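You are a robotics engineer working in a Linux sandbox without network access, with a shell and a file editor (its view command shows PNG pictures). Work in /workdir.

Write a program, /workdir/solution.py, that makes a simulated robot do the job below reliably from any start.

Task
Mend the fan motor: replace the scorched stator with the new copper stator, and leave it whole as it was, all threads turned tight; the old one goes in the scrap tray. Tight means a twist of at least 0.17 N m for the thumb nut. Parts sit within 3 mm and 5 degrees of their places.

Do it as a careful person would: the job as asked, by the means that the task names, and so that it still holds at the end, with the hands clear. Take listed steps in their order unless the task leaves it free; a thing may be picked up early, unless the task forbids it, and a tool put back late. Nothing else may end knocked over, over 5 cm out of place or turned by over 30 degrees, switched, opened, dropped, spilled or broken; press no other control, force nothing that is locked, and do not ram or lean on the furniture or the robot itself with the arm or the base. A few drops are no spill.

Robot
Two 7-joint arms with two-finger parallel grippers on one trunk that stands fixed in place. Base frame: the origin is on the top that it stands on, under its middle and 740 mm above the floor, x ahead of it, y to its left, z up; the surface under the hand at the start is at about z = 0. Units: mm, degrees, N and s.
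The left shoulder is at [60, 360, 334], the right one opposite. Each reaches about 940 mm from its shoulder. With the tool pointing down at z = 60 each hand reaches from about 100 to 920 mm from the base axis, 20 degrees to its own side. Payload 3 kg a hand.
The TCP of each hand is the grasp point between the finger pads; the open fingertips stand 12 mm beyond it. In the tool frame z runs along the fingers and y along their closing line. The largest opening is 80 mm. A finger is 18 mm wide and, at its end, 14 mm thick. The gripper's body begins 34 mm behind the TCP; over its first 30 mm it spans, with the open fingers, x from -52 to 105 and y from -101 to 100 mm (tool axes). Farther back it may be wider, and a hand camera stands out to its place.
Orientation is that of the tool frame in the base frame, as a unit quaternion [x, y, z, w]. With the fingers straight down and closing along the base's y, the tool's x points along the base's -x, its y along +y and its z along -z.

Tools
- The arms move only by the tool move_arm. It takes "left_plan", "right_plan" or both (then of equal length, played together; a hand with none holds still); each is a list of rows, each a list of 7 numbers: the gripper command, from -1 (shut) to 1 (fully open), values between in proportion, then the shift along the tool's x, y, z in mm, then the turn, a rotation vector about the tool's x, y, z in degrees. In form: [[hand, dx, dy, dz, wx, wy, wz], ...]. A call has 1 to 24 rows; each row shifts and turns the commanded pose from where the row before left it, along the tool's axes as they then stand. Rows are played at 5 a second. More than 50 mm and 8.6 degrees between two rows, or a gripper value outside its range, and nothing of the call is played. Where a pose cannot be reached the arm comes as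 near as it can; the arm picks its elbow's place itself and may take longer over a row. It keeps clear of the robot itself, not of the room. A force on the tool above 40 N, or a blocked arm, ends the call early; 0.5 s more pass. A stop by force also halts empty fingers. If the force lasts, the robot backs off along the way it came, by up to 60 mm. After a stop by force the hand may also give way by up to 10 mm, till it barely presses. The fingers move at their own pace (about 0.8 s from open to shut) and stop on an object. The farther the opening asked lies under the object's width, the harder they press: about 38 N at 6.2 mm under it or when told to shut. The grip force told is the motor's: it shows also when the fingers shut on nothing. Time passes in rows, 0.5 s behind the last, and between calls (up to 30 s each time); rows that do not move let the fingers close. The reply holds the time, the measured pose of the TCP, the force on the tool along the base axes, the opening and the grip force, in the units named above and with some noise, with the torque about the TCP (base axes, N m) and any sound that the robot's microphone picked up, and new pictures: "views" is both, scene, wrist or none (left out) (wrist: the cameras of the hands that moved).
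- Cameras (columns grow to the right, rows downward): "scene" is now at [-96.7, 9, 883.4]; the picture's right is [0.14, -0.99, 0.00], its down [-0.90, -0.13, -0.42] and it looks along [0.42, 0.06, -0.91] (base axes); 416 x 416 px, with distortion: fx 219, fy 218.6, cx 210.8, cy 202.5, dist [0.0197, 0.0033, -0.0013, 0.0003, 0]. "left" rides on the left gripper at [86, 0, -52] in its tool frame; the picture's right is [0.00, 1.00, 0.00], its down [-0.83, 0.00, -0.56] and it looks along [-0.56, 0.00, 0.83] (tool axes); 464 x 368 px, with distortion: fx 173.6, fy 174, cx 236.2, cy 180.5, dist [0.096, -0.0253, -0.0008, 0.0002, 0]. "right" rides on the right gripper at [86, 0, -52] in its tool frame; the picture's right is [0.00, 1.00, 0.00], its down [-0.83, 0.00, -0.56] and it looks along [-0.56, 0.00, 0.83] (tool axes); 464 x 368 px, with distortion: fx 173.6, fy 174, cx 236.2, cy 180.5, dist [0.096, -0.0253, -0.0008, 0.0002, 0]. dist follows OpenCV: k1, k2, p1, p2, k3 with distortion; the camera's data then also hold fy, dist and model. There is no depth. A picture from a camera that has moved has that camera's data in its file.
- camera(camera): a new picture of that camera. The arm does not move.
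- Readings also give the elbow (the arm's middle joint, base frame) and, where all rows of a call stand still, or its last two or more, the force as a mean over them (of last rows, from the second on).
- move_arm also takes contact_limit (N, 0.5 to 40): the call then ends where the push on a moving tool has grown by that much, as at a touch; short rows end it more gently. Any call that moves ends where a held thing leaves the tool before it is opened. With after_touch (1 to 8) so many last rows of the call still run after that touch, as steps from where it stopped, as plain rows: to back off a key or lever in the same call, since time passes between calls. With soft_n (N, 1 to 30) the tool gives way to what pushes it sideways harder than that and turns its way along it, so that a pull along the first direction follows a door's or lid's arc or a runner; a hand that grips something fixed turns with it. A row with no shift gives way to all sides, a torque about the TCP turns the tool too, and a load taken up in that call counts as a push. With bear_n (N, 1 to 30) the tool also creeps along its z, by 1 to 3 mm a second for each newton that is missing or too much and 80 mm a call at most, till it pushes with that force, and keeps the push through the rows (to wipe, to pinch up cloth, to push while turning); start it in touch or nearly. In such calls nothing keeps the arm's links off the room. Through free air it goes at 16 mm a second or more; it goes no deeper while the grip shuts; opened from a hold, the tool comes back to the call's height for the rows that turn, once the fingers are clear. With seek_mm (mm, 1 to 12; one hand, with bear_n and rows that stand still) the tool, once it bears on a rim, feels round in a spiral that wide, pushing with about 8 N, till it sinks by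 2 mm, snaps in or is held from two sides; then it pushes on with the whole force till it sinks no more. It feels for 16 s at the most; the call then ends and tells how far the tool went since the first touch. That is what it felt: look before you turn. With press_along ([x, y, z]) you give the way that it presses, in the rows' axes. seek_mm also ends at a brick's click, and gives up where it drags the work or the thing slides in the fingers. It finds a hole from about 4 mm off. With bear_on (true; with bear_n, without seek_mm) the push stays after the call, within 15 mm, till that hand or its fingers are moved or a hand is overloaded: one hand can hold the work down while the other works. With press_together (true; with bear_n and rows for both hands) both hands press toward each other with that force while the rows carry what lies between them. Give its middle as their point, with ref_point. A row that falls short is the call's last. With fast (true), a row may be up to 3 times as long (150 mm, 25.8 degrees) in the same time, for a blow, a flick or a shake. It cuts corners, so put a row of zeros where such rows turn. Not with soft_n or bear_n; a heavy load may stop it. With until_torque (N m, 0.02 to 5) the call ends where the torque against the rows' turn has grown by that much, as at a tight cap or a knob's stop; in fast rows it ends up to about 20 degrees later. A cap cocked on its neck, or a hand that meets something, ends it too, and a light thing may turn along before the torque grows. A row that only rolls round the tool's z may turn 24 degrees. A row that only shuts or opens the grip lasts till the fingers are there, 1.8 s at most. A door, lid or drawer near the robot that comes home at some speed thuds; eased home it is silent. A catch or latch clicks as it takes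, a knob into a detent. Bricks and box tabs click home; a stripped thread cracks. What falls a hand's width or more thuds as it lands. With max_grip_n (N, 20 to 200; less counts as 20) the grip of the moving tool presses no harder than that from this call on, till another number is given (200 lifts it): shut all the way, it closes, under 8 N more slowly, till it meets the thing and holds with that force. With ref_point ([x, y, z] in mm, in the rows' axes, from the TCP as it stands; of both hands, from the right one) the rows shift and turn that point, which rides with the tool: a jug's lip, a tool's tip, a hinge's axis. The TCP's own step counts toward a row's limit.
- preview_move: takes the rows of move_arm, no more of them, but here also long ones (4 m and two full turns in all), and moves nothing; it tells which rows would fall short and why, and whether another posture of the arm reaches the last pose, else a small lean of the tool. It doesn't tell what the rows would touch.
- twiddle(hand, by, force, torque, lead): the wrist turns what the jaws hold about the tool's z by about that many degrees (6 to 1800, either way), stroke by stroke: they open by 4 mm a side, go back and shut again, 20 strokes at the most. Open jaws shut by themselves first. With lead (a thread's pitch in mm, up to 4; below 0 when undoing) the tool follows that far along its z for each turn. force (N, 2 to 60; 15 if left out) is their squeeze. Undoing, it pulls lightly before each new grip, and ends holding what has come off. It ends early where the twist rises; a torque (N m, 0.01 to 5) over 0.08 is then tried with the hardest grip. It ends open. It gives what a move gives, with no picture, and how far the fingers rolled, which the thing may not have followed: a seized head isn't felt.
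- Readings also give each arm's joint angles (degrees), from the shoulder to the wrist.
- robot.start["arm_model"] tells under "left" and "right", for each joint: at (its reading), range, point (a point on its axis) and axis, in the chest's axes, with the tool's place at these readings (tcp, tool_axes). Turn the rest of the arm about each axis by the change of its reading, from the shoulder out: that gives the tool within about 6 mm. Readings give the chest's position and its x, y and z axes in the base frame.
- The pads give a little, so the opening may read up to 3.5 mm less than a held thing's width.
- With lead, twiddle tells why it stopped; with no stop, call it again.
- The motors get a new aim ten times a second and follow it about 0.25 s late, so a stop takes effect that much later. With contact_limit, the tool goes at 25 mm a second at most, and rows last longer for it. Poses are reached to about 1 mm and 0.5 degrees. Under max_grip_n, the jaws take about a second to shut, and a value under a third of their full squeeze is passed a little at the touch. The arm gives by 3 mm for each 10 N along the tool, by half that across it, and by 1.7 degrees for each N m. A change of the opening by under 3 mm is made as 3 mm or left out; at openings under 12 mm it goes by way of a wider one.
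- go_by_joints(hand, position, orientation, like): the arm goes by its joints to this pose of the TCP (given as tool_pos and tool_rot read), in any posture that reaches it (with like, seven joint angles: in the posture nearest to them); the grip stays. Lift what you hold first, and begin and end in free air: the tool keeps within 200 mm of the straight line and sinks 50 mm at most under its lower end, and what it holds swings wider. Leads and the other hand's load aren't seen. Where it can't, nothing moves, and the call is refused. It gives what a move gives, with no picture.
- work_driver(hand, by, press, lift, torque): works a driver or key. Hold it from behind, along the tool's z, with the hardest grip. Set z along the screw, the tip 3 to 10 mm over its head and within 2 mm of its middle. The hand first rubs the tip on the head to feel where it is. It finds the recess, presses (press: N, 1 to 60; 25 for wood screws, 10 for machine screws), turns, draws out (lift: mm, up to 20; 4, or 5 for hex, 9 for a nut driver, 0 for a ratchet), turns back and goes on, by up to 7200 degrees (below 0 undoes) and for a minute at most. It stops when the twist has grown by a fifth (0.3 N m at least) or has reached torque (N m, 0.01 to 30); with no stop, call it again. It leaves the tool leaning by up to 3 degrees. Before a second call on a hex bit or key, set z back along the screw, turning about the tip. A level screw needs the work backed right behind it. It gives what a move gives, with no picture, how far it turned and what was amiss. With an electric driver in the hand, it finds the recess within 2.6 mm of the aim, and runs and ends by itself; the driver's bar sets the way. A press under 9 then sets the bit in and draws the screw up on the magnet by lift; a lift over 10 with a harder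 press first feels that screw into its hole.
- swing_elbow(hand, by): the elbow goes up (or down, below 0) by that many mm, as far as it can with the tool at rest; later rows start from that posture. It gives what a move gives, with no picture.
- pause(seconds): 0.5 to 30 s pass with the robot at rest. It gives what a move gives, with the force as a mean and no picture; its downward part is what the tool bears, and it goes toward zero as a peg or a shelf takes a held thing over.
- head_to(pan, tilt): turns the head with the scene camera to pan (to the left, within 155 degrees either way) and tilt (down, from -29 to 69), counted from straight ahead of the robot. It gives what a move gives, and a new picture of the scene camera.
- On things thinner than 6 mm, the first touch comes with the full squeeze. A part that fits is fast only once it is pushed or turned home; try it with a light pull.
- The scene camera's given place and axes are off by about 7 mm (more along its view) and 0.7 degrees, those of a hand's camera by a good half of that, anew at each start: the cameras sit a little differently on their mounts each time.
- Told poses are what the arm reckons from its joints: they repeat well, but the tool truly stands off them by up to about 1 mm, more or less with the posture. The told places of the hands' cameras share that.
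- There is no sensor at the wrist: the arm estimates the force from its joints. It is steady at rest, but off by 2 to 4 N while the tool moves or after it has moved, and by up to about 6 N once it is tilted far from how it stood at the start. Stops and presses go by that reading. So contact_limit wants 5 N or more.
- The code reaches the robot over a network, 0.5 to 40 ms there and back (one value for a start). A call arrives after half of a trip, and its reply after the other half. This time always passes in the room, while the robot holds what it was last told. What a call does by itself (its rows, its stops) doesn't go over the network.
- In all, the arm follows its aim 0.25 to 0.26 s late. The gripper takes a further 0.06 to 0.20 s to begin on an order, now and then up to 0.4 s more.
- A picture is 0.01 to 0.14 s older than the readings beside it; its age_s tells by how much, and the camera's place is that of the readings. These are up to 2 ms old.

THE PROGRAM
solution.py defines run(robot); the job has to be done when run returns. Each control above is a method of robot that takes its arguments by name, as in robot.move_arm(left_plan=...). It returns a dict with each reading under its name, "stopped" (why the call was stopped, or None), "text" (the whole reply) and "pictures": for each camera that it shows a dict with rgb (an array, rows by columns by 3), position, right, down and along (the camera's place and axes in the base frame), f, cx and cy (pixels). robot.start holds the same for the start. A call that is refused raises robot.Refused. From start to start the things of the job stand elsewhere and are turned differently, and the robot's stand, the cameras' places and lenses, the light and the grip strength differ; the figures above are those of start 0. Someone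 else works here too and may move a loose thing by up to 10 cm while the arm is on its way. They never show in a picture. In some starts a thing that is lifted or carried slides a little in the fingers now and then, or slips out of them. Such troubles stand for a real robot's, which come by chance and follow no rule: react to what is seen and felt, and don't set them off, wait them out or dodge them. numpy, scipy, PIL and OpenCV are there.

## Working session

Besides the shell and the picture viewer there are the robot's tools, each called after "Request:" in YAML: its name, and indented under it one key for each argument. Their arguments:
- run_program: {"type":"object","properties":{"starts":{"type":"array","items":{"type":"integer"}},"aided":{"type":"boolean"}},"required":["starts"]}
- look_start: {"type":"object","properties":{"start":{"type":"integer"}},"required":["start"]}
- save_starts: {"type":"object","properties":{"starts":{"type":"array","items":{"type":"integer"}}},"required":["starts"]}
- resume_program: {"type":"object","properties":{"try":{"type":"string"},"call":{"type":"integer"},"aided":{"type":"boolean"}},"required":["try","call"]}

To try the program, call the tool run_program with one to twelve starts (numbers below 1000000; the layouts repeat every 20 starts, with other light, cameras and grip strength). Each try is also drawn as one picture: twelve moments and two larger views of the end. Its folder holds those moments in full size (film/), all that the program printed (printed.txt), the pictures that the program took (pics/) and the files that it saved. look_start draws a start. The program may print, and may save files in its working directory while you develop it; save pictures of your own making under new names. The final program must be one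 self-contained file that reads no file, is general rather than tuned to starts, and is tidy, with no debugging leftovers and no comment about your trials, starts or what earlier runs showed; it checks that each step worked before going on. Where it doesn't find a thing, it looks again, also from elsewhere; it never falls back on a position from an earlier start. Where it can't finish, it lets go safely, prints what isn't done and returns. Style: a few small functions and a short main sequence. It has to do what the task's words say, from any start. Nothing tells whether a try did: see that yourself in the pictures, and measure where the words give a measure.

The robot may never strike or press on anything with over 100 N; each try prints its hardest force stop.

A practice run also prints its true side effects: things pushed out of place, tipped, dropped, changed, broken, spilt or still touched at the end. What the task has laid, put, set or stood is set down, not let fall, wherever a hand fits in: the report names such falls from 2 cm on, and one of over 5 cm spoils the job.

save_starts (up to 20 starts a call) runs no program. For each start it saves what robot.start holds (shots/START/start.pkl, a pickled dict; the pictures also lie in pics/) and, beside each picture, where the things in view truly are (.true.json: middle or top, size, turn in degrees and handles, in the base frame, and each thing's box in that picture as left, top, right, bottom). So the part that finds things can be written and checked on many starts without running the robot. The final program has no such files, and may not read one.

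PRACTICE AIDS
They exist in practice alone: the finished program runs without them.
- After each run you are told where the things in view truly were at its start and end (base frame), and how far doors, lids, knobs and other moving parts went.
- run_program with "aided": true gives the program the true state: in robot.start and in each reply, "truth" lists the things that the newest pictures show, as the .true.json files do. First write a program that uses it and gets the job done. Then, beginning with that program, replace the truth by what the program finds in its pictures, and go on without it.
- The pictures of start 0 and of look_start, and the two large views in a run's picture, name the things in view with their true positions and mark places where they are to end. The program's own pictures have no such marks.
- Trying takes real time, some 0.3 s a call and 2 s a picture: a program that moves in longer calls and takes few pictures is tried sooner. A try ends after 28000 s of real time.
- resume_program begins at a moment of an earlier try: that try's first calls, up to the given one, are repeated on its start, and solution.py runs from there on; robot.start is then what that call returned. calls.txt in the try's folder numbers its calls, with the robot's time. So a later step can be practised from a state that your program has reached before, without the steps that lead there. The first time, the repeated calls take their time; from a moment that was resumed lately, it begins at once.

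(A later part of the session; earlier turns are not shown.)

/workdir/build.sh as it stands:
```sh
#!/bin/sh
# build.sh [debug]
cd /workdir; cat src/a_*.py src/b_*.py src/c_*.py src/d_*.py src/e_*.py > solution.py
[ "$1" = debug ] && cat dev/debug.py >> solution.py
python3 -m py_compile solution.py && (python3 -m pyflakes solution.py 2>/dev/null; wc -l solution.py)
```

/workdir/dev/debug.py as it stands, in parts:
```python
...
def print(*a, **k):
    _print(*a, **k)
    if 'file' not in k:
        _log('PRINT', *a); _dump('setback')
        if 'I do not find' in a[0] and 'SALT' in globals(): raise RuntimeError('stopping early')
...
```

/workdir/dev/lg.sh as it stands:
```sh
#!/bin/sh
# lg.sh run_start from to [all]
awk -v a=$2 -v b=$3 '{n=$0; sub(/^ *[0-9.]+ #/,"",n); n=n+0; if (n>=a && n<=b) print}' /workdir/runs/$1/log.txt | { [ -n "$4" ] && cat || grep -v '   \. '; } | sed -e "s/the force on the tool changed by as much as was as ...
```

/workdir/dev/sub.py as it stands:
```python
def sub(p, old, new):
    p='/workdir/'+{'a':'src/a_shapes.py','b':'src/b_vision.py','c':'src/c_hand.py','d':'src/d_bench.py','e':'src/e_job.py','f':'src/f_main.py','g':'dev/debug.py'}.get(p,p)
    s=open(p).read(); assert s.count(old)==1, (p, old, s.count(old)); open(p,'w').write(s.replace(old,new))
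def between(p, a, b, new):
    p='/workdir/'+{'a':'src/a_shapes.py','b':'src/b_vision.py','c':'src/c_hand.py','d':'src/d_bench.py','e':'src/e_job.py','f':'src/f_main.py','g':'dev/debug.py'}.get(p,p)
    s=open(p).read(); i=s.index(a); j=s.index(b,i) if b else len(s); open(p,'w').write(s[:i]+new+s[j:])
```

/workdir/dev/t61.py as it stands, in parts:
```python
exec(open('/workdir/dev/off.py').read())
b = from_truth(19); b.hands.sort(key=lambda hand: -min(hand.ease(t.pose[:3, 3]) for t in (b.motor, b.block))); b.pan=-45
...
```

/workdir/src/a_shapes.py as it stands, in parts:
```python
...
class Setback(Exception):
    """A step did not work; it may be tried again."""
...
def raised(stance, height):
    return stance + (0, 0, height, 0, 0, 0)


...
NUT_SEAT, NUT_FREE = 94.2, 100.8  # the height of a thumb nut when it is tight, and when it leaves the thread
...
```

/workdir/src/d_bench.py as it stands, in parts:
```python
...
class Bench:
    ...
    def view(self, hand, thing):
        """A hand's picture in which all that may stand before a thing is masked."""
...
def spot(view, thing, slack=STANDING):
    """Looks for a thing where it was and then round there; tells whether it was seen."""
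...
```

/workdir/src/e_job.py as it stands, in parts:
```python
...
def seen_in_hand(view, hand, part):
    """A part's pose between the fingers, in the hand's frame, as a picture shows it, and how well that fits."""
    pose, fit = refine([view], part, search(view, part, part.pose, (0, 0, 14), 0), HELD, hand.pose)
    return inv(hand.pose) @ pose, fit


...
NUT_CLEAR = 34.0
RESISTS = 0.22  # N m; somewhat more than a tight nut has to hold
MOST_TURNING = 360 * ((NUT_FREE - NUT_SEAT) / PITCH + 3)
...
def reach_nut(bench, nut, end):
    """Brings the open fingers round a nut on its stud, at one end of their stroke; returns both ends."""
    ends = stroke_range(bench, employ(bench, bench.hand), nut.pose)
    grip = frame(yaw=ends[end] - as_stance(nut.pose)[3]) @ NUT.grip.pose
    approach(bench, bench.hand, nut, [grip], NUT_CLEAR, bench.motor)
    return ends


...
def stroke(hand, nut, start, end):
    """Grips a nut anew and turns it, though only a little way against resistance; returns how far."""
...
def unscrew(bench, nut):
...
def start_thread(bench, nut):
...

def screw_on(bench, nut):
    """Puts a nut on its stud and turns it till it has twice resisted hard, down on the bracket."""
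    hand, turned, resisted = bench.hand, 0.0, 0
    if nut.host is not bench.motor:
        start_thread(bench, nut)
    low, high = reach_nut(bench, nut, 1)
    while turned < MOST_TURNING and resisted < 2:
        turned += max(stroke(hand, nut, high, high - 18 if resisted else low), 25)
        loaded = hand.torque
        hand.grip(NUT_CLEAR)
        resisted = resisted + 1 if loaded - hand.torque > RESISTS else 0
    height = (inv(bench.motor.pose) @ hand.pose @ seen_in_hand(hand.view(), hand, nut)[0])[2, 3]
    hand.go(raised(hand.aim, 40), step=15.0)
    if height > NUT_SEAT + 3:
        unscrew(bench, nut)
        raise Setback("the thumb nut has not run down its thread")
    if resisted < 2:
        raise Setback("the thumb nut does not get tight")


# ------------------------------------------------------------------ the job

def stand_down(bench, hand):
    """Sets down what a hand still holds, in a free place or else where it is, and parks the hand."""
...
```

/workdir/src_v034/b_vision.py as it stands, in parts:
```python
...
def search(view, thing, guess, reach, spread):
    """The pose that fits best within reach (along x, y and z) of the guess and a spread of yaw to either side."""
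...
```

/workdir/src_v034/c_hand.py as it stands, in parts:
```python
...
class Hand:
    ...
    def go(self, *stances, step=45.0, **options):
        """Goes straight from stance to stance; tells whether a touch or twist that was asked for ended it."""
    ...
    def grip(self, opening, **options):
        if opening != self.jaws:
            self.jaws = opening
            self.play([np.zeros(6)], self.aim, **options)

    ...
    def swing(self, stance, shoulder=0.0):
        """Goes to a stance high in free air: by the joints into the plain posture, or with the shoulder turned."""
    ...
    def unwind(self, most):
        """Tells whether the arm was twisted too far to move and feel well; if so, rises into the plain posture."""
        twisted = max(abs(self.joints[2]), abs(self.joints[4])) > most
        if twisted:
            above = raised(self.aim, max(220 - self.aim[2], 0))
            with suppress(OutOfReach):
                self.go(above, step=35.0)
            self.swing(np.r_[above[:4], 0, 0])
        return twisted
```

```bash
cd /workdir && grep -n 'STEP screw_on' runs/035_start25/log.txt; W=175 dev/lg.sh 035_start25 675 775 all | grep -v ' r move 1 \[' | head -70
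```

```text
511: 817.8 #428 STEP screw_on ['thumb nut'] cpu 164
604: 946.4 #512 STEP screw_on ['thumb nut'] cpu 166
1149.5 #675 r move 1 grip [156.1 3.8 109.4 -122.2 -0.1 0.1] o 23.2 F [-0.3 0.7 0.3] Tz 0.0 q [40 0 35 160 0 19 -162] 
1150.3 #676 r move 10 {'until_torque': 0.22} [156.2 3.7 109.4 -123.8 0.0 0.0] o 22.4 F [-1.8 0.8 -0.3] Tz -0.2 q [40 0 35 160 0 19 -161] ['stopped in row 2: the torque grew by
1153.9 #680 r move 1 grip [156.4 3.9 109.9 -122.1 -0.1 -0.1] o 22.8 F [1.5 1.4 -0.6] Tz -0.1 q [40 0 35 160 0 19 -163] 
1154.9 #681 r move 10 {'until_torque': 0.22} [157.1 3.0 109.9 -141.0 -0.1 -0.0] o 21.6 F [-0.5 1.0 -0.1] Tz 0.13 q [39 0 35 160 1 19 -144] ['stopped in row 3: the torque grew 
1157.8 #684 r move 2 [157.4 3.6 109.7 -122.1 -0.1 -0.1] o 33.6 F [1.0 0.1 0.6] Tz -0.06 q [39 0 35 160 0 19 -163] 
1158.9 #685 r move 1 grip [156.3 4.2 109.7 -122.0 -0.1 -0.1] o 23.2 F [-0.6 2.7 -0.1] Tz -0.01 q [39 0 35 160 0 19 -163] 
1159.7 #686 r move 1 {'until_torque': 0.22} [156.3 4.1 109.7 -123.1 -0.1 -0.1] o 23.2 F [0.0 0.8 0.9] Tz -0.13 q [39 0 35 160 1 19 -162] ['stopped in row 1: the torque grew by
1163.7 #690 r move 1 grip [156.5 4.1 109.6 -121.8 -0.1 -0.1] o 23.2 F [-0.2 0.4 -0.6] Tz 0.08 q [39 0 35 160 0 19 -163] 
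1164.5 #691 r move 10 {'until_torque': 0.22} [156.8 4.4 109.6 -122.8 -0.1 -0.1] o 22.0 F [2.8 -0.8 -0.9] Tz -0.14 q [39 0 35 160 0 19 -162] ['stopped in row 2: the torque grew
1168.5 #695 r move 1 grip [156.4 3.7 109.5 -122.4 -0.2 0.0] o 22.4 F [3.1 -0.9 -0.6] Tz -0.08 q [39 0 35 160 0 19 -162] 
1169.2 #696 r move 1 {'until_torque': 0.22} [157.2 3.6 109.3 -130.5 -0.1 -0.0] o 21.6 F [3.6 -0.5 0.4] Tz -0.08 q [39 0 35 160 0 19 -154] 
1172.1 #699 r move 1 pic [157.9 3.2 109.3 -140.0 -0.0 0.1] o 34.4 F [1.3 -0.5 -0.6] Tz -0.02 q [39 0 35 160 0 19 -145] 
1172.1 #699 inhand thumb nut fit 0.73 seen [ -0.5 -0.8 -11.1 61. 2.5 4.3] kept [48. 0. 94.2 0. 0. 0. ] err [ 4.1 4.6 -0.3] yaw 0.0 tilt 0
1173.3 #700 r move 3 [156.5 3.4 149.6 -140.6 0.0 -0.1] o 34.4 F [0.6 0.5 -0.5] Tz 0.06 q [42 -9 34 160 11 28 -152] 
1173.3 #700 range [ 3. 238.]
1178.8 #702 r move 24 [156.7 3.6 149.6 56.2 -0.1 0.2] o 34.4 F [1.3 -0.2 -1.2] Tz -0.24 q [19 -14 60 159 26 30 0] 
1181.1 #703 r move 9 [156.6 3.6 159.9 2.4 -0.1 0.1] o 34.4 F [1.0 -0.6 -1.2] Tz -0.07 q [12 -22 69 158 37 36 46] 
1182.1 #704 r move 2 [156.0 3.4 219.9 2.4 -0.1 0.2] o 34.4 F [1.8 0.5 -1.5] Tz -0.04 q [20 -34 58 155 38 50 44] 
1184.4 #705 r go_b 0 {'hand': 'right'} [156.5 3.8 219.8 2.5 -0.1 0.2] o 34.4 F [1.8 0.2 0.4] Tz 0.03 q [72 -19 2 158 1 41 71] 
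1185.5 #706 r move 3 [157.4 2.8 161.0 2.5 0.3 -0.2] o 34.4 F [1.7 -0.4 0.6] Tz -0.07 q [71 -10 3 160 1 30 71] 
1186.3 #707 r move 1 pic [157.8 2.7 160.5 2.5 0.3 -0.2] o 34.4 F [1.8 -0.6 0.4] Tz -0.11 q [71 -10 3 160 1 30 71] 
1186.3 #707 spot motor True [0.67 0.67] [143.8 46.8 -0.7 -79.6] err [-1.2 0.8 -0.7] yaw -0.6 tilt 0
1191.6 #709 r move 9 cl [152.5 -0.6 109.6 1.9 -0.1 0.1] o 34.4 F [1.6 -0.2 -0.6] Tz -0.18 q [70 0 4 161 0 19 73] 
1192.4 #710 r move 1 pic [152.5 -0.7 109.7 1.9 -0.1 0.1] o 34.4 F [1.7 -0.1 -0.8] Tz -0.18 q [70 0 4 161 0 19 73] 
1192.4 #710 spot motor True [0.66] [144.6 46.9 -0.7 -79.5] err [-0.4 0.9 -0.7] yaw -0.5 tilt 0
1195.1 #713 r move 1 grip [153.0 -0.5 109.0 2.5 -0.1 0.1] o 22.0 F [0.9 -0.8 -0.7] Tz -0.22 q [70 0 4 161 0 19 72] 
1198.5 #714 r move 10 {'until_torque': 0.22} [153.5 -0.3 109.6 -132.4 0.0 0.3] o 22.0 F [1.5 0.1 -0.9] Tz -0.02 q [69 0 6 161 0 19 -152] 
1203.7 #717 r move 10 [153.8 -0.9 110.3 2.3 -0.2 -0.0] o 34.0 F [2.1 -0.8 0.3] Tz -0.15 q [60 -1 15 161 0 19 73] 
1204.6 #718 r move 1 grip [153.9 -0.8 110.3 2.4 -0.2 -0.0] o 21.6 F [1.9 0.7 0.4] Tz -0.18 q [60 -1 15 161 0 19 72] 
1207.2 #719 r move 10 {'until_torque': 0.22} [153.1 -0.9 111.1 -131.7 -0.1 -0.0] o 21.6 F [-0.1 -3.6 1.0] Tz -0.01 q [61 -1 14 161 1 19 -153] 
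1211.6 #722 r move 10 [153.4 -0.8 111.7 2.4 -0.2 -0.2] o 33.6 F [1.1 -0.1 0.3] Tz 0.06 q [52 -1 23 161 0 20 72] 
1212.7 #723 r move 1 grip [153.4 -0.6 111.6 2.6 -0.2 -0.2] o 22.4 F [0.5 1.4 0.3] Tz 0.03 q [52 -1 23 161 0 20 72] 
1216.5 #724 r move 10 {'until_torque': 0.22} [153.5 -0.6 112.2 -132.2 0.1 0.0] o 21.6 F [1.1 -1.1 0.9] Tz -0.05 q [56 -1 19 161 1 19 -153] 
1220.8 #727 r move 10 [153.7 -0.7 112.5 2.2 0.2 -0.1] o 33.6 F [1.1 0.4 -0.3] Tz -0.1 q [47 -1 28 161 2 20 71] 
1221.9 #728 r move 1 grip [153.7 -0.7 112.5 2.7 0.2 -0.1] o 22.4 F [1.1 0.1 -0.2] Tz -0.07 q [47 -1 28 161 2 20 70] 
1225.3 #729 r move 10 {'until_torque': 0.22} [153.4 -0.8 112.8 -131.8 0.1 0.0] o 22.4 F [-0.6 -2.4 0.0] Tz -0.14 q [52 -1 23 161 1 20 -153] 
1229.8 #732 r move 10 [154.1 -0.4 113.0 2.1 -0.1 -0.1] o 34.4 F [1.2 -1.2 -1.2] Tz -0.12 q [43 -1 32 161 2 20 71] 
1231.1 #733 r move 1 grip [154.0 -0.7 113.4 2.9 0.0 -0.2] o 23.2 F [1.7 -2.7 -1.0] Tz -0.16 q [43 -1 32 161 2 20 70] 
1233.7 #734 r move 10 {'until_torque': 0.22} [153.1 -1.1 113.9 -131.6 -0.2 -0.1] o 23.2 F [-0.3 -3.1 0.4] Tz -0.12 q [50 -2 25 161 2 20 -155] 
1238.3 #737 r move 10 [153.0 -0.2 114.5 2.1 -0.1 -0.1] o 34.0 F [1.0 -0.3 0.2] Tz -0.06 q [40 -2 36 161 3 20 71] 
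1239.5 #738 r move 1 grip [153.2 -0.6 114.4 2.6 -0.1 -0.2] o 22.8 F [1.9 -0.8 -0.8] Tz -0.11 q [40 -2 36 161 3 20 70] 
1242.0 #739 r move 10 {'until_torque': 0.22} [153.9 -0.4 115.0 -132.1 -0.3 0.0] o 22.8 F [1.0 -0.5 -1.6] Tz 0.04 q [49 -2 26 161 2 20 -154] 
1246.2 #742 r move 10 [153.4 -0.4 114.2 2.4 -0.2 0.3] o 33.6 F [0.8 0.8 -0.2] Tz 0.01 q [38 -2 38 161 4 20 70] 
1247.2 #743 r move 1 grip [153.4 -0.7 114.0 2.6 -0.1 0.2] o 21.6 F [1.1 -0.5 0.6] Tz -0.06 q [38 -2 37 161 4 20 70] 
1250.5 #744 r move 10 {'until_torque': 0.22} [153.4 -0.7 114.6 -132.4 0.0 0.3] o 21.6 F [2.1 1.3 -1.4] Tz -0.01 q [48 -2 27 161 2 20 -153] 
1255.9 #747 r move 10 [153.5 -0.7 114.9 2.1 0.1 0.3] o 33.6 F [0.2 0.0 -0.6] Tz -0.02 q [37 -2 39 161 5 20 69] 
1257.0 #748 r move 1 grip [153.4 -0.7 114.9 2.8 0.2 0.3] o 22.4 F [0.0 -0.8 -0.6] Tz -0.03 q [37 -2 39 161 5 20 68] 
1260.3 #749 r move 10 {'until_torque': 0.22} [153.4 -0.7 115.5 -132.4 0.0 0.3] o 22.4 F [1.9 1.4 -3.8] Tz -0.13 q [48 -2 27 161 2 20 -153] 
1266.0 #752 r move 10 [153.3 -0.8 115.9 2.7 0.1 0.1] o 34.4 F [1.5 0.3 -1.1] Tz -0.08 q [36 -2 40 161 5 20 68] 
1266.9 #753 r move 1 grip [153.3 -0.7 115.9 2.7 -0.0 0.1] o 23.2 F [1.2 0.8 -0.7] Tz -0.09 q [36 -2 40 161 5 20 68] 
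1270.2 #754 r move 10 {'until_torque': 0.22} [153.5 -0.5 116.3 -132.4 0.0 -0.1] o 23.2 F [1.7 0.8 -3.8] Tz -0.08 q [49 -2 26 161 3 20 -154] 
1275.6 #757 r move 10 [153.6 -0.7 117.6 1.9 -0.0 0.2] o 34.0 F [0.6 -0.3 0.0] Tz -0.01 q [36 -3 40 161 6 20 68] 
1276.5 #758 r move 1 grip [153.6 -0.5 117.6 2.7 0.1 0.1] o 22.8 F [1.6 -1.3 0.8] Tz -0.02 q [36 -3 40 161 6 21 68] 
1279.5 #759 r move 10 {'until_torque': 0.22} [153.3 -0.4 117.8 -132.4 0.0 0.3] o 22.8 F [1.5 -0.1 -0.5] Tz -0.11 q [49 -2 27 161 3 21 -154] 
1283.7 #762 r move 10 [153.4 -0.7 117.2 2.3 -0.2 -0.0] o 33.6 F [1.2 0.4 -0.8] Tz -0.12 q [36 -3 40 161 5 21 69] 
1284.9 #763 r move 1 grip [153.3 -0.7 117.4 2.9 -0.1 -0.0] o 21.6 F [0.8 0.1 -1.0] Tz -0.12 q [36 -3 40 161 5 21 68] 
1287.4 #764 r move 10 {'until_torque': 0.22} [153.5 -0.3 118.0 -131.8 -0.1 -0.2] o 21.6 F [0.3 -0.5 0.3] Tz 0.04 q [49 -2 26 161 3 21 -155] 
1289.5 #766 r move 4 cl [153.5 -0.2 122.5 -122.0 -0.1 -0.1] o 21.6 F [1.5 0.1 -0.8] Tz -0.03 q [50 -3 26 161 4 22 -166] 
1290.2 #767 r move 1 pic [153.5 -0.2 122.5 -122.0 -0.1 -0.1] o 21.6 F [1.1 0.0 -0.9] Tz -0.04 q [50 -3 26 161 4 22 -166] 
1290.2 #767 inhand thumb nut fit 0.71 seen [ -0.7 -0.3 -16. -0. 2.6 -0. ] kept [ -0. 0. -16. 0. 0. 0.] err [0.5 0.8 0.5] yaw 0.0 tilt 0
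1291.2 #768 r move 2 [153.4 -0.3 133.0 -122.0 -0.1 -0.1] o 21.6 F [0.2 -0.2 -1.1] Tz -0.15 q [50 -6 26 161 6 24 -167] 
1291.2 #768 PRINT Trying again: the thumb nut has not run down its thread.
1295.2 #770 r move 16 [287.9 81.0 31.4 -164.6 0.1 0.1] o 21.6 F [1.4 -0.5 0.1] Tz 0.01 q [49 27 11 135 -16 18 -120] 
1296.0 #771 r move 1 pic [287.8 80.9 31.5 -164.6 0.1 0.1] o 21.6 F [1.1 -0.5 -0.2] Tz 0.01 q [49 27 11 135 -16 18 -120] 
1296.0 #771 inhand thumb nut fit 0.91 seen [ 0.2 -0.1 -16.5 0. -0.5 -0. ] kept [ -0. 0. -16. 0. 0. 0.] err [-0.2 -0.1 0.5] yaw 0.0 tilt 0
1297.0 #772 r move 2 [287.8 80.9 31.4 -165.1 0.1 0.1] o 21.6 F [1.3 -1.0 0.0] Tz 0.05 q [49 27 11 135 -16 18 -120] 
1299.6 #773 r move 11 cl [288.3 80.0 16.8 -165.1 0.1 0.1] o 21.6 F [0.7 -1.0 0.1] Tz -0.02 q [50 29 9 135 -17 16 -119] ["stopped in row 10: TOUCH
1300.7 #774 r move 3 cl [288.4 79.9 16.8 -165.1 0.1 0.1] o 21.6 F [0.6 -0.1 0.0] Tz -0.09 q [49 29 10 135 -17 16 -119] ["stopped in row 3: TOUCH
1300.7 #774 lower True [ 0.4 -0.1 0.8 -0.1 0.1 0.1]
```

```bash
cd /workdir && W=135 dev/lg.sh 035_start25 664 699 all | sed -e "s/{'until_torque': 0.22}/ut/"; for s in 22 24 30 33 34; do echo; grep -v preview runs/035_start$s/log.txt | grep -B14 'inhand thumb nut.*94.2' | tail -15 | grep -v inhand | sed -e 's/.*#//' -e "s/{'until_torque': 0.22}/ut/" -e "s/{'max_grip_n': 200}/grip/" -e 's/, / /g' -e 's/ q .*//' -e 's/  */ /g' | awk '{printf "%s %s %s yaw %s o %s Tz %s | ", $1, $5, ($6 ~ /^\[/ ? "" : $6), $(NF-10), $(NF-6), $NF}'; done
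```

```text
1139.5 #664 r move 1 [155.6 3.3 109.8 -122.3 0.3 0.0] o 34.0 F [1.3 -0.4 -0.4] Tz -0.1 q [40 0 35 160 0 19 -162] 
1140.6 #665 r move 1 grip [155.8 3.3 109.9 -122.3 0.3 0.0] o 22.8 F [1.9 -0.6 0.1] Tz 0.05 q [40 0 35 160 0 19 -162] 
1141.4 #666 r move 10 ut [156.0 3.4 109.9 -122.8 0.3 0.0] o 23.2 F [2.6 1.0 -0.7] Tz -0.07 q [40 0 35 160 0 19 -162
1142.1 #667 r move 1 [156.5 3.0 109.8 -132.8 0.2 0.1] o 23.2 F [2.1 -1.8 0.0] Tz 0.18 q [40 0 35 160 0 19 -152] 
1143.1 #668 r move 1 [155.6 3.7 109.7 -132.9 0.2 0.1] o 34.0 F [1.0 -1.0 -0.5] Tz 0.01 q [40 0 35 160 0 19 -151] 
1143.8 #669 r move 1 [156.0 3.2 109.6 -122.6 0.2 0.1] o 34.0 F [0.1 -0.2 0.0] Tz -0.09 q [40 0 35 160 0 19 -162] 
1145.0 #670 r move 1 grip [155.9 3.4 109.6 -122.6 0.2 0.1] o 22.8 F [0.4 0.3 0.6] Tz 0.05 q [40 0 35 160 0 19 -162] 
1145.8 #671 r move 10 ut [156.1 3.6 109.6 -124.6 -0.1 0.1] o 23.2 F [-0.5 0.8 0.2] Tz -0.11 q [40 0 35 160 0 19 -16
1146.5 #672 r move 1 [157.0 3.4 109.6 -134.4 -0.0 0.1] o 22.8 F [2.2 -1.6 1.1] Tz -0.09 q [39 0 35 160 0 19 -150] 
1147.6 #673 r move 1 [156.1 4.1 109.5 -134.4 -0.0 0.1] o 34.0 F [0.6 -0.6 -0.3] Tz -0.19 q [39 0 35 160 0 19 -150] 
1148.4 #674 r move 1 [156.5 3.7 109.4 -122.2 -0.1 0.1] o 34.0 F [1.6 -0.4 0.2] Tz -0.04 q [40 0 35 160 0 19 -162] 
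1149.5 #675 r move 1 grip [156.1 3.8 109.4 -122.2 -0.1 0.1] o 23.2 F [-0.3 0.7 0.3] Tz 0.0 q [40 0 35 160 0 19 -162] 
1150.3 #676 r move 10 ut [156.2 3.7 109.4 -123.8 0.0 0.0] o 22.4 F [-1.8 0.8 -0.3] Tz -0.2 q [40 0 35 160 0 19 -161
1151.1 #677 r move 1 [156.9 3.4 109.3 -133.3 -0.1 -0.0] o 21.6 F [1.8 -1.3 -0.2] Tz 0.2 q [39 0 35 160 0 19 -152] 
1152.0 #678 r move 1 [156.1 4.1 109.2 -133.8 -0.1 -0.0] o 34.4 F [0.4 -1.2 -0.5] Tz 0.04 q [39 0 35 160 0 19 -151] 
1152.8 #679 r move 1 [156.6 3.7 110.1 -122.1 -0.1 -0.1] o 34.4 F [1.3 -0.3 -0.1] Tz -0.16 q [40 0 35 160 0 19 -163] 
1153.9 #680 r move 1 grip [156.4 3.9 109.9 -122.1 -0.1 -0.1] o 22.8 F [1.5 1.4 -0.6] Tz -0.1 q [40 0 35 160 0 19 -163] 
1154.9 #681 r move 10 ut [157.1 3.0 109.9 -141.0 -0.1 -0.0] o 21.6 F [-0.5 1.0 -0.1] Tz 0.13 q [39 0 35 160 1 19 -1
1155.7 #682 r move 1 [157.9 2.7 109.9 -150.2 -0.2 -0.1] o 21.6 F [1.8 -1.1 0.1] Tz 0.38 q [39 0 35 160 1 19 -135] 
1156.8 #683 r move 1 [157.3 3.5 109.9 -150.8 -0.2 -0.1] o 33.6 F [1.3 -0.7 -0.2] Tz -0.01 q [39 0 35 160 1 19 -134] 
1157.8 #684 r move 2 [157.4 3.6 109.7 -122.1 -0.1 -0.1] o 33.6 F [1.0 0.1 0.6] Tz -0.06 q [39 0 35 160 0 19 -163] 
1158.9 #685 r move 1 grip [156.3 4.2 109.7 -122.0 -0.1 -0.1] o 23.2 F [-0.6 2.7 -0.1] Tz -0.01 q [39 0 35 160 0 19 -163] 
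1159.7 #686 r move 1 ut [156.3 4.1 109.7 -123.1 -0.1 -0.1] o 23.2 F [0.0 0.8 0.9] Tz -0.13 q [39 0 35 160 1 19 -162
1160.5 #687 r move 1 [157.2 3.6 109.7 -132.5 -0.1 -0.0] o 22.8 F [4.1 -2.2 0.7] Tz 0.11 q [39 0 35 160 0 19 -153] 
1161.8 #688 r move 1 [157.3 3.6 109.7 -132.8 -0.1 -0.0] o 34.0 F [0.9 0.4 -0.4] Tz -0.04 q [39 0 35 160 0 19 -153] 
1162.6 #689 r move 1 [156.6 4.2 109.6 -121.8 -0.1 -0.1] o 34.0 F [0.6 0.2 -1.0] Tz -0.07 q [39 0 35 160 0 19 -163] 
1163.7 #690 r move 1 grip [156.5 4.1 109.6 -121.8 -0.1 -0.1] o 23.2 F [-0.2 0.4 -0.6] Tz 0.08 q [39 0 35 160 0 19 -163] 
1164.5 #691 r move 10 ut [156.8 4.4 109.6 -122.8 -0.1 -0.1] o 22.0 F [2.8 -0.8 -0.9] Tz -0.14 q [39 0 35 160 0 19 -
1165.2 #692 r move 1 [157.5 3.8 109.5 -132.8 -0.1 -0.0] o 21.6 F [6.8 -1.8 -0.6] Tz 0.26 q [39 0 35 160 0 19 -152] 
1166.8 #693 r move 1 [157.5 3.8 109.5 -132.9 -0.1 -0.0] o 34.4 F [1.1 -0.4 -0.6] Tz 0.02 q [39 0 35 160 0 19 -152] 
1167.6 #694 r move 1 [156.2 3.8 109.5 -122.4 -0.2 0.0] o 34.4 F [1.6 0.0 -0.8] Tz -0.05 q [39 0 35 160 0 19 -162] 
1168.5 #695 r move 1 grip [156.4 3.7 109.5 -122.4 -0.2 0.0] o 22.4 F [3.1 -0.9 -0.6] Tz -0.08 q [39 0 35 160 0 19 -162] 
1169.2 #696 r move 1 ut [157.2 3.6 109.3 -130.5 -0.1 -0.0] o 21.6 F [3.6 -0.5 0.4] Tz -0.08 q [39 0 35 160 0 19 -15
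1170.0 #697 r move 1 [157.9 3.2 109.3 -139.9 -0.0 0.1] o 21.6 F [5.7 -3.7 0.1] Tz 0.3 q [39 0 35 160 0 19 -145] 
1171.3 #698 r move 1 [157.9 3.2 109.3 -140.0 -0.0 0.1] o 34.4 F [1.3 -0.3 -0.7] Tz -0.03 q [39 0 35 160 0 19 -145] 
1172.1 #699 r move 1 pic [157.9 3.2 109.3 -140.0 -0.0 0.1] o 34.4 F [1.3 -0.5 -0.6] Tz -0.02 q [39 0 35 160 0 19 -145] 
1172.1 #699 inhand thumb nut fit 0.73 seen [ -0.5 -0.8 -11.1 61. 2.5 4.3] kept [48. 0. 94.2 0. 0. 0. ] err [ 4.1 4.6 -0.3] yaw 0.0 tilt





564 10 ut yaw -124.5 o 23.1 Tz 0.0 | 565 1  yaw -134.5 o 22.9 Tz 0.06 | 566 1  yaw -134.5 o 33.9 Tz -0.02 | 567 1  yaw -122.6 o 33.9 Tz -0.07 | 568 1 grip yaw -122.5 o 22.9 Tz 0.09 | 569 10 ut yaw -161.6 o 21.8 Tz 0.39 | 570 1  yaw -171.3 o 22.7 Tz 0.54 | 571 1  yaw -171.9 o 33.7 Tz 0.18 | 572 3  yaw -122.6 o 33.7 Tz 0.03 | 573 1 grip yaw -122.9 o 22.2 Tz 0.15 | 574 1 ut yaw -122.9 o 22.2 Tz 0.18 | 575 1  yaw -132.5 o 23.1 Tz 0.35 | 576 1  yaw -133.1 o 33.9 Tz 0.03 | 577 1 {'views': yaw -133.1 o 33.9 Tz 0.03 | 
```

```bash
cd /workdir && cat > dev/t62.py <<'E'
import re, glob, sys, numpy as np
free=[]; last=[]; early=0; tot=0
for f in sorted(glob.glob('/workdir/runs/03[2-9]_start*/log.txt')):
    L=[l for l in open(f) if 'preview' not in l]
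    segs=[]; cur=None
    for l in L:
        if ' STEP ' in l:
            cur=[] if 'screw_on' in l else None
            if cur is not None: segs.append(cur)
        elif cur is not None: cur.append(l)
    for s in segs:
        M=[]
        for l in s:
            m=re.search(r"\. (\w) move (\d+) (\{.*?\})? ?\[([^\]]*)\] o ([\d.]+) F \[([^\]]*)\] Tz ([-\d.]+)", l)
            if m: M.append((m[3] or '', eval(m[4])[3], float(m[5]), float(m[7]), eval(m[4])[2]))
            elif 'inhand thumb nut' in l and '94.' in l: break
        out=[]
        for i in range(1,len(M)-2):
            if 'until' in M[i][0] and M[i+2][2]>30:
                turn=(M[i-1][1]-M[i][1])%360
                if turn>350: turn-=360
                out.append((turn, M[i+1][3]-M[i+2][3], M[i-1][3], M[i][3]))
        if not out: continue
        cum=np.cumsum([o[0]+10 for o in out])
        for o,c in zip(out,cum):
            if cum[-1]-c>400: free.append(o)
        print(f.split('/')[-2], len(out), 'turned %.0f'%cum[-1], 'early', sum(o[0]<30 for o,c in zip(out,cum) if cum[-1]-c>400), [(int(o[0]), round(o[1],2)) for o in out[-5:]])
free=np.array(free); print(len(free), 'free diffs mean %.3f sd %.3f max %.2f'%(free[:,1].mean(), free[:,1].std(), free[:,1].max()), (free[:,1]>0.22).mean())
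s=free[:,0]<30; print('short', s.sum(), free[s,1].mean(), free[s,1].std(), 'start torque', free[s,2].mean(), free[~s,2].mean(), free[~s,2].std())
E
python3 dev/t62.py | tail -50
```

```text
032_start0 11 turned 2052 early 0 [(225, -0.01), (218, -0.02), (225, 0.01), (210, 0.5), (0, 0.23)]
032_start0 11 turned 2025 early 0 [(225, 0.01), (225, 0.0), (187, -0.04), (48, 0.35), (8, 0.38)]
032_start16 21 turned 2112 early 0 [(0, 0.16), (2, 0.15), (1, 0.1), (0, 0.35), (0, 0.26)]
032_start16 13 turned 2024 early 1 [(224, -0.03), (52, -0.02), (48, -0.03), (225, 0.27), (7, 0.65)]
032_start6 13 turned 2100 early 0 [(129, -0.02), (59, 0.26), (2, 0.03), (32, 0.44), (0, 0.35)]
032_start6 12 turned 2018 early 1 [(225, 0.02), (225, -0.01), (151, 0.01), (78, 0.42), (0, 0.43)]
033_start4 11 turned 2034 early 0 [(225, -0.03), (225, 0.02), (225, -0.02), (220, 0.56), (2, 0.32)]
033_start4 11 turned 2000 early 0 [(224, 0.02), (224, -0.05), (224, 0.02), (30, 0.49), (0, 0.3)]
034_start11 13 turned 2049 early 1 [(225, -0.08), (44, -0.03), (225, 0.04), (25, 0.27), (0, 0.24)]
034_start11 12 turned 2130 early 0 [(42, 0.01), (225, -0.02), (61, 0.03), (95, 0.51), (7, 0.53)]
034_start12 13 turned 1978 early 0 [(225, -0.02), (22, 0.0), (110, 0.16), (2, 0.42), (1, 0.47)]
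034_start12 11 turned 2051 early 0 [(225, -0.17), (225, -0.15), (225, -0.08), (60, 0.42), (7, 0.59)]
034_start13 13 turned 2164 early 0 [(225, 0.11), (19, 0.36), (1, 0.17), (43, 0.39), (0, 0.41)]
034_start13 13 turned 2332 early 0 [(225, -0.02), (63, -0.02), (225, -0.02), (147, 0.28), (8, 0.51)]
034_start17 11 turned 2069 early 0 [(225, 0.05), (225, 0.01), (225, 0.05), (48, 0.5), (8, 0.56)]
034_start17 10 turned 2075 early 0 [(225, -0.02), (225, -0.13), (225, -0.01), (169, 0.55), (1, 0.34)]
034_start2 14 turned 2072 early 0 [(3, 0.13), (28, 0.35), (1, 0.1), (0, 0.35), (0, 0.25)]
034_start2 11 turned 2028 early 0 [(225, -0.01), (225, -0.06), (225, 0.0), (42, 0.32), (4, 0.26)]
035_start22 12 turned 2019 early 0 [(225, -0.16), (225, 0.07), (29, -0.01), (70, 0.36), (0, 0.26)]
035_start22 13 turned 2085 early 0 [(225, 0.03), (59, 0.31), (1, -0.13), (28, 0.4), (1, 0.24)]
035_start24 12 turned 2115 early 0 [(225, -0.04), (155, 0.6), (0, 0.02), (35, 0.41), (0, 0.26)]
035_start24 11 turned 2063 early 0 [(224, -0.02), (225, 0.01), (225, -0.01), (88, 0.37), (6, 0.57)]
035_start25 10 turned 2077 early 0 [(225, -0.04), (225, -0.1), (225, -0.02), (171, 0.37), (1, 0.62)]
035_start25 31 turned 2387 early 0 [(1, 0.16), (18, 0.39), (1, 0.15), (1, 0.24), (8, 0.33)]
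035_start26 10 turned 2067 early 0 [(225, 0.05), (225, 0.03), (225, -0.12), (161, 0.49), (1, 0.24)]
035_start26 13 turned 2110 early 0 [(130, 0.07), (12, 0.37), (8, -0.12), (25, 0.41), (0, 0.24)]
035_start27 10 turned 2135 early 0 [(225, -0.06), (225, -0.06), (225, -0.03), (224, 0.43), (7, 0.48)]
035_start27 15 turned 2105 early 0 [(0, 0.28), (0, 0.11), (4, -0.07), (29, 0.44), (0, 0.47)]
035_start30 11 turned 1987 early 0 [(225, 0.03), (44, -0.01), (225, -0.02), (29, 0.27), (0, 0.57)]
035_start30 10 turned 2048 early 0 [(225, 0.0), (225, -0.01), (225, -0.01), (137, 0.43), (7, 0.45)]
035_start32 10 turned 2066 early 0 [(225, -0.03), (225, -0.01), (225, -0.07), (163, 0.41), (0, 0.31)]
035_start32 10 turned 2064 early 0 [(225, -0.01), (225, -0.02), (225, -0.07), (160, 0.43), (1, 0.25)]
035_start33 12 turned 2022 early 0 [(154, -0.02), (225, -0.04), (28, -0.02), (33, 0.34), (1, 0.23)]
035_start33 11 turned 2036 early 0 [(225, -0.06), (225, 0.01), (225, 0.15), (7, 0.43), (8, 0.44)]
035_start34 11 turned 2050 early 0 [(225, -0.04), (35, -0.02), (225, 0.02), (168, 0.46), (0, 0.39)]
035_start34 15 turned 2152 early 0 [(20, 0.41), (0, 0.19), (2, 0.08), (39, 0.36), (0, 0.32)]
035_start36 10 turned 2070 early 0 [(225, -0.06), (225, -0.02), (225, -0.04), (165, 0.45), (0, 0.48)]
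035_start36 11 turned 2071 early 0 [(225, -0.03), (225, -0.06), (225, 0.06), (80, 0.47), (0, 0.48)]
035_start37 34 turned 2533 early 0 [(1, 0.16), (4, 0.11), (1, 0.21), (0, 0.23), (0, 0.24)]
035_start37 11 turned 2223 early 0 [(225, 0.02), (225, -0.02), (225, -0.02), (83, 0.36), (0, 0.35)]
295 free diffs mean -0.012 sd 0.040 max 0.14 0.0
short 3 0.0033333333333333396 0.012472191289246478 start torque -0.10333333333333333 -0.007465753424657533 0.11118484943993177
```

```bash
cd /workdir && cat > /tmp/p3.py <<'E'
import sys; sys.path.insert(0,'/workdir/dev')
from sub import *
sub('c', '''        """Tells whether the arm was twisted too far to move and feel well; if so, rises into the plain posture."""
        twisted = max(abs(self.joints[2]), abs(self.joints[4])) > most
        if twisted:
            above = raised(self.aim, max(220 - self.aim[2], 0))
            with suppress(OutOfReach):
                self.go(above, step=35.0)
            self.swing(np.r_[above[:4], 0, 0])
        return twisted
''', '''        """Tells whether the arm was too twisted to move and feel well; if so, tries to rise into the plain posture."""
        twisted = max(abs(self.joints[2]), abs(self.joints[4])) > most
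        if twisted:
            above = raised(self.aim, max(220 - self.aim[2], 0))
            with suppress(OutOfReach):
                self.go(above, step=35.0)
            with suppress(OutOfReach):
                self.swing(np.r_[above[:4], 0, 0])
        return twisted
''')
between('e', 'def screw_on(', '\n\n# ------------------------------------------------------------------ the job', '''def tighten(bench, nut):
    """Turns a nut down till it has resisted hard in several strokes in a row; tells whether it has."""
    hand, turned, signs = bench.hand, 0.0, 0
    low, high = reach_nut(bench, nut, 1)
    while turned < MOST_TURNING and signs < 3:
        went = stroke(hand, nut, high, high - 18 if signs else low)
        turned, loaded = turned + max(went, 25), hand.torque
        hand.grip(NUT_CLEAR)
        signs = signs + 2 if loaded - hand.torque > RESISTS else signs + 1 if went < 15 else 0
    return signs >= 3


def screw_on(bench, nut):
    hand = bench.hand
    if nut.host is not bench.motor:
        start_thread(bench, nut)
    tight = tighten(bench, nut)
    spot(bench.view(hand, bench.motor), bench.motor)
    height = (inv(bench.motor.pose) @ hand.pose @ seen_in_hand(hand.view(), hand, nut)[0])[2, 3]
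    hand.go(raised(hand.aim, 40), step=15.0)
    if height > NUT_SEAT + 3:
        unscrew(bench, nut)
        raise Setback("the thumb nut has not run down its thread")
    if not tight:
        raise Setback("the thumb nut does not get tight")
''')
E
python3 /tmp/p3.py; grep -h 'inhand thumb nut.*kept \[ *-\?48\.' runs/03[2-5]_start*/log.txt | sed -e 's/.*fit/fit/' -e 's/  */ /g' -e 's/\[ /[/g' | awk '{print $2, $6}' | sort -k2 -n | awk '{printf "%s:%s ", $1, $2}'
```

```text
0.84:-17.2 0.74:-17. 0.89:-16.6 0.76:-16.5 0.78:-16.5 0.81:-16.4 0.89:-16.4 0.85:-16.3 0.78:-16.1 0.83:-16.1 0.74:-16. 0.80:-16. 0.80:-16. 0.85:-16. 0.82:-15.9 0.81:-15.8 0.85:-15.8 0.76:-15.7 0.82:-15.7 0.83:-15.7 0.89:-15.7 0.79:-15.6 0.80:-15.6 0.81:-15.6 0.81:-15.6 0.82:-15.5 0.82:-15.5 0.83:-15.5 0.85:-15.5 0.87:-15.5 0.79:-15.4 0.83:-15.4 0.85:-15.3 0.82:-15.2 0.81:-15.1 0.86:-15. 0.86:-14.9 0.81:-14.8 0.87:-14.8 0.83:-14.7 0.73:-11.1 
```

```bash
cd /workdir && ./build.sh debug && cat > NOTES.md.new <<'E'
E
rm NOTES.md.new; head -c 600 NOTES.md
```

```text
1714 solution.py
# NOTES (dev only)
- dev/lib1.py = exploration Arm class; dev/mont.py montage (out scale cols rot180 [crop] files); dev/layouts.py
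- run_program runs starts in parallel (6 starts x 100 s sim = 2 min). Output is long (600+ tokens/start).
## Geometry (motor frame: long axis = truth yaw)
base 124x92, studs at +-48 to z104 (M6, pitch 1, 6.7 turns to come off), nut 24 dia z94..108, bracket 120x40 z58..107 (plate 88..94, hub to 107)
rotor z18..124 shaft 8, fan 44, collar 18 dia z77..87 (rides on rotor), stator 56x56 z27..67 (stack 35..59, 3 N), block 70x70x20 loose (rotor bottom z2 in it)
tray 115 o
```

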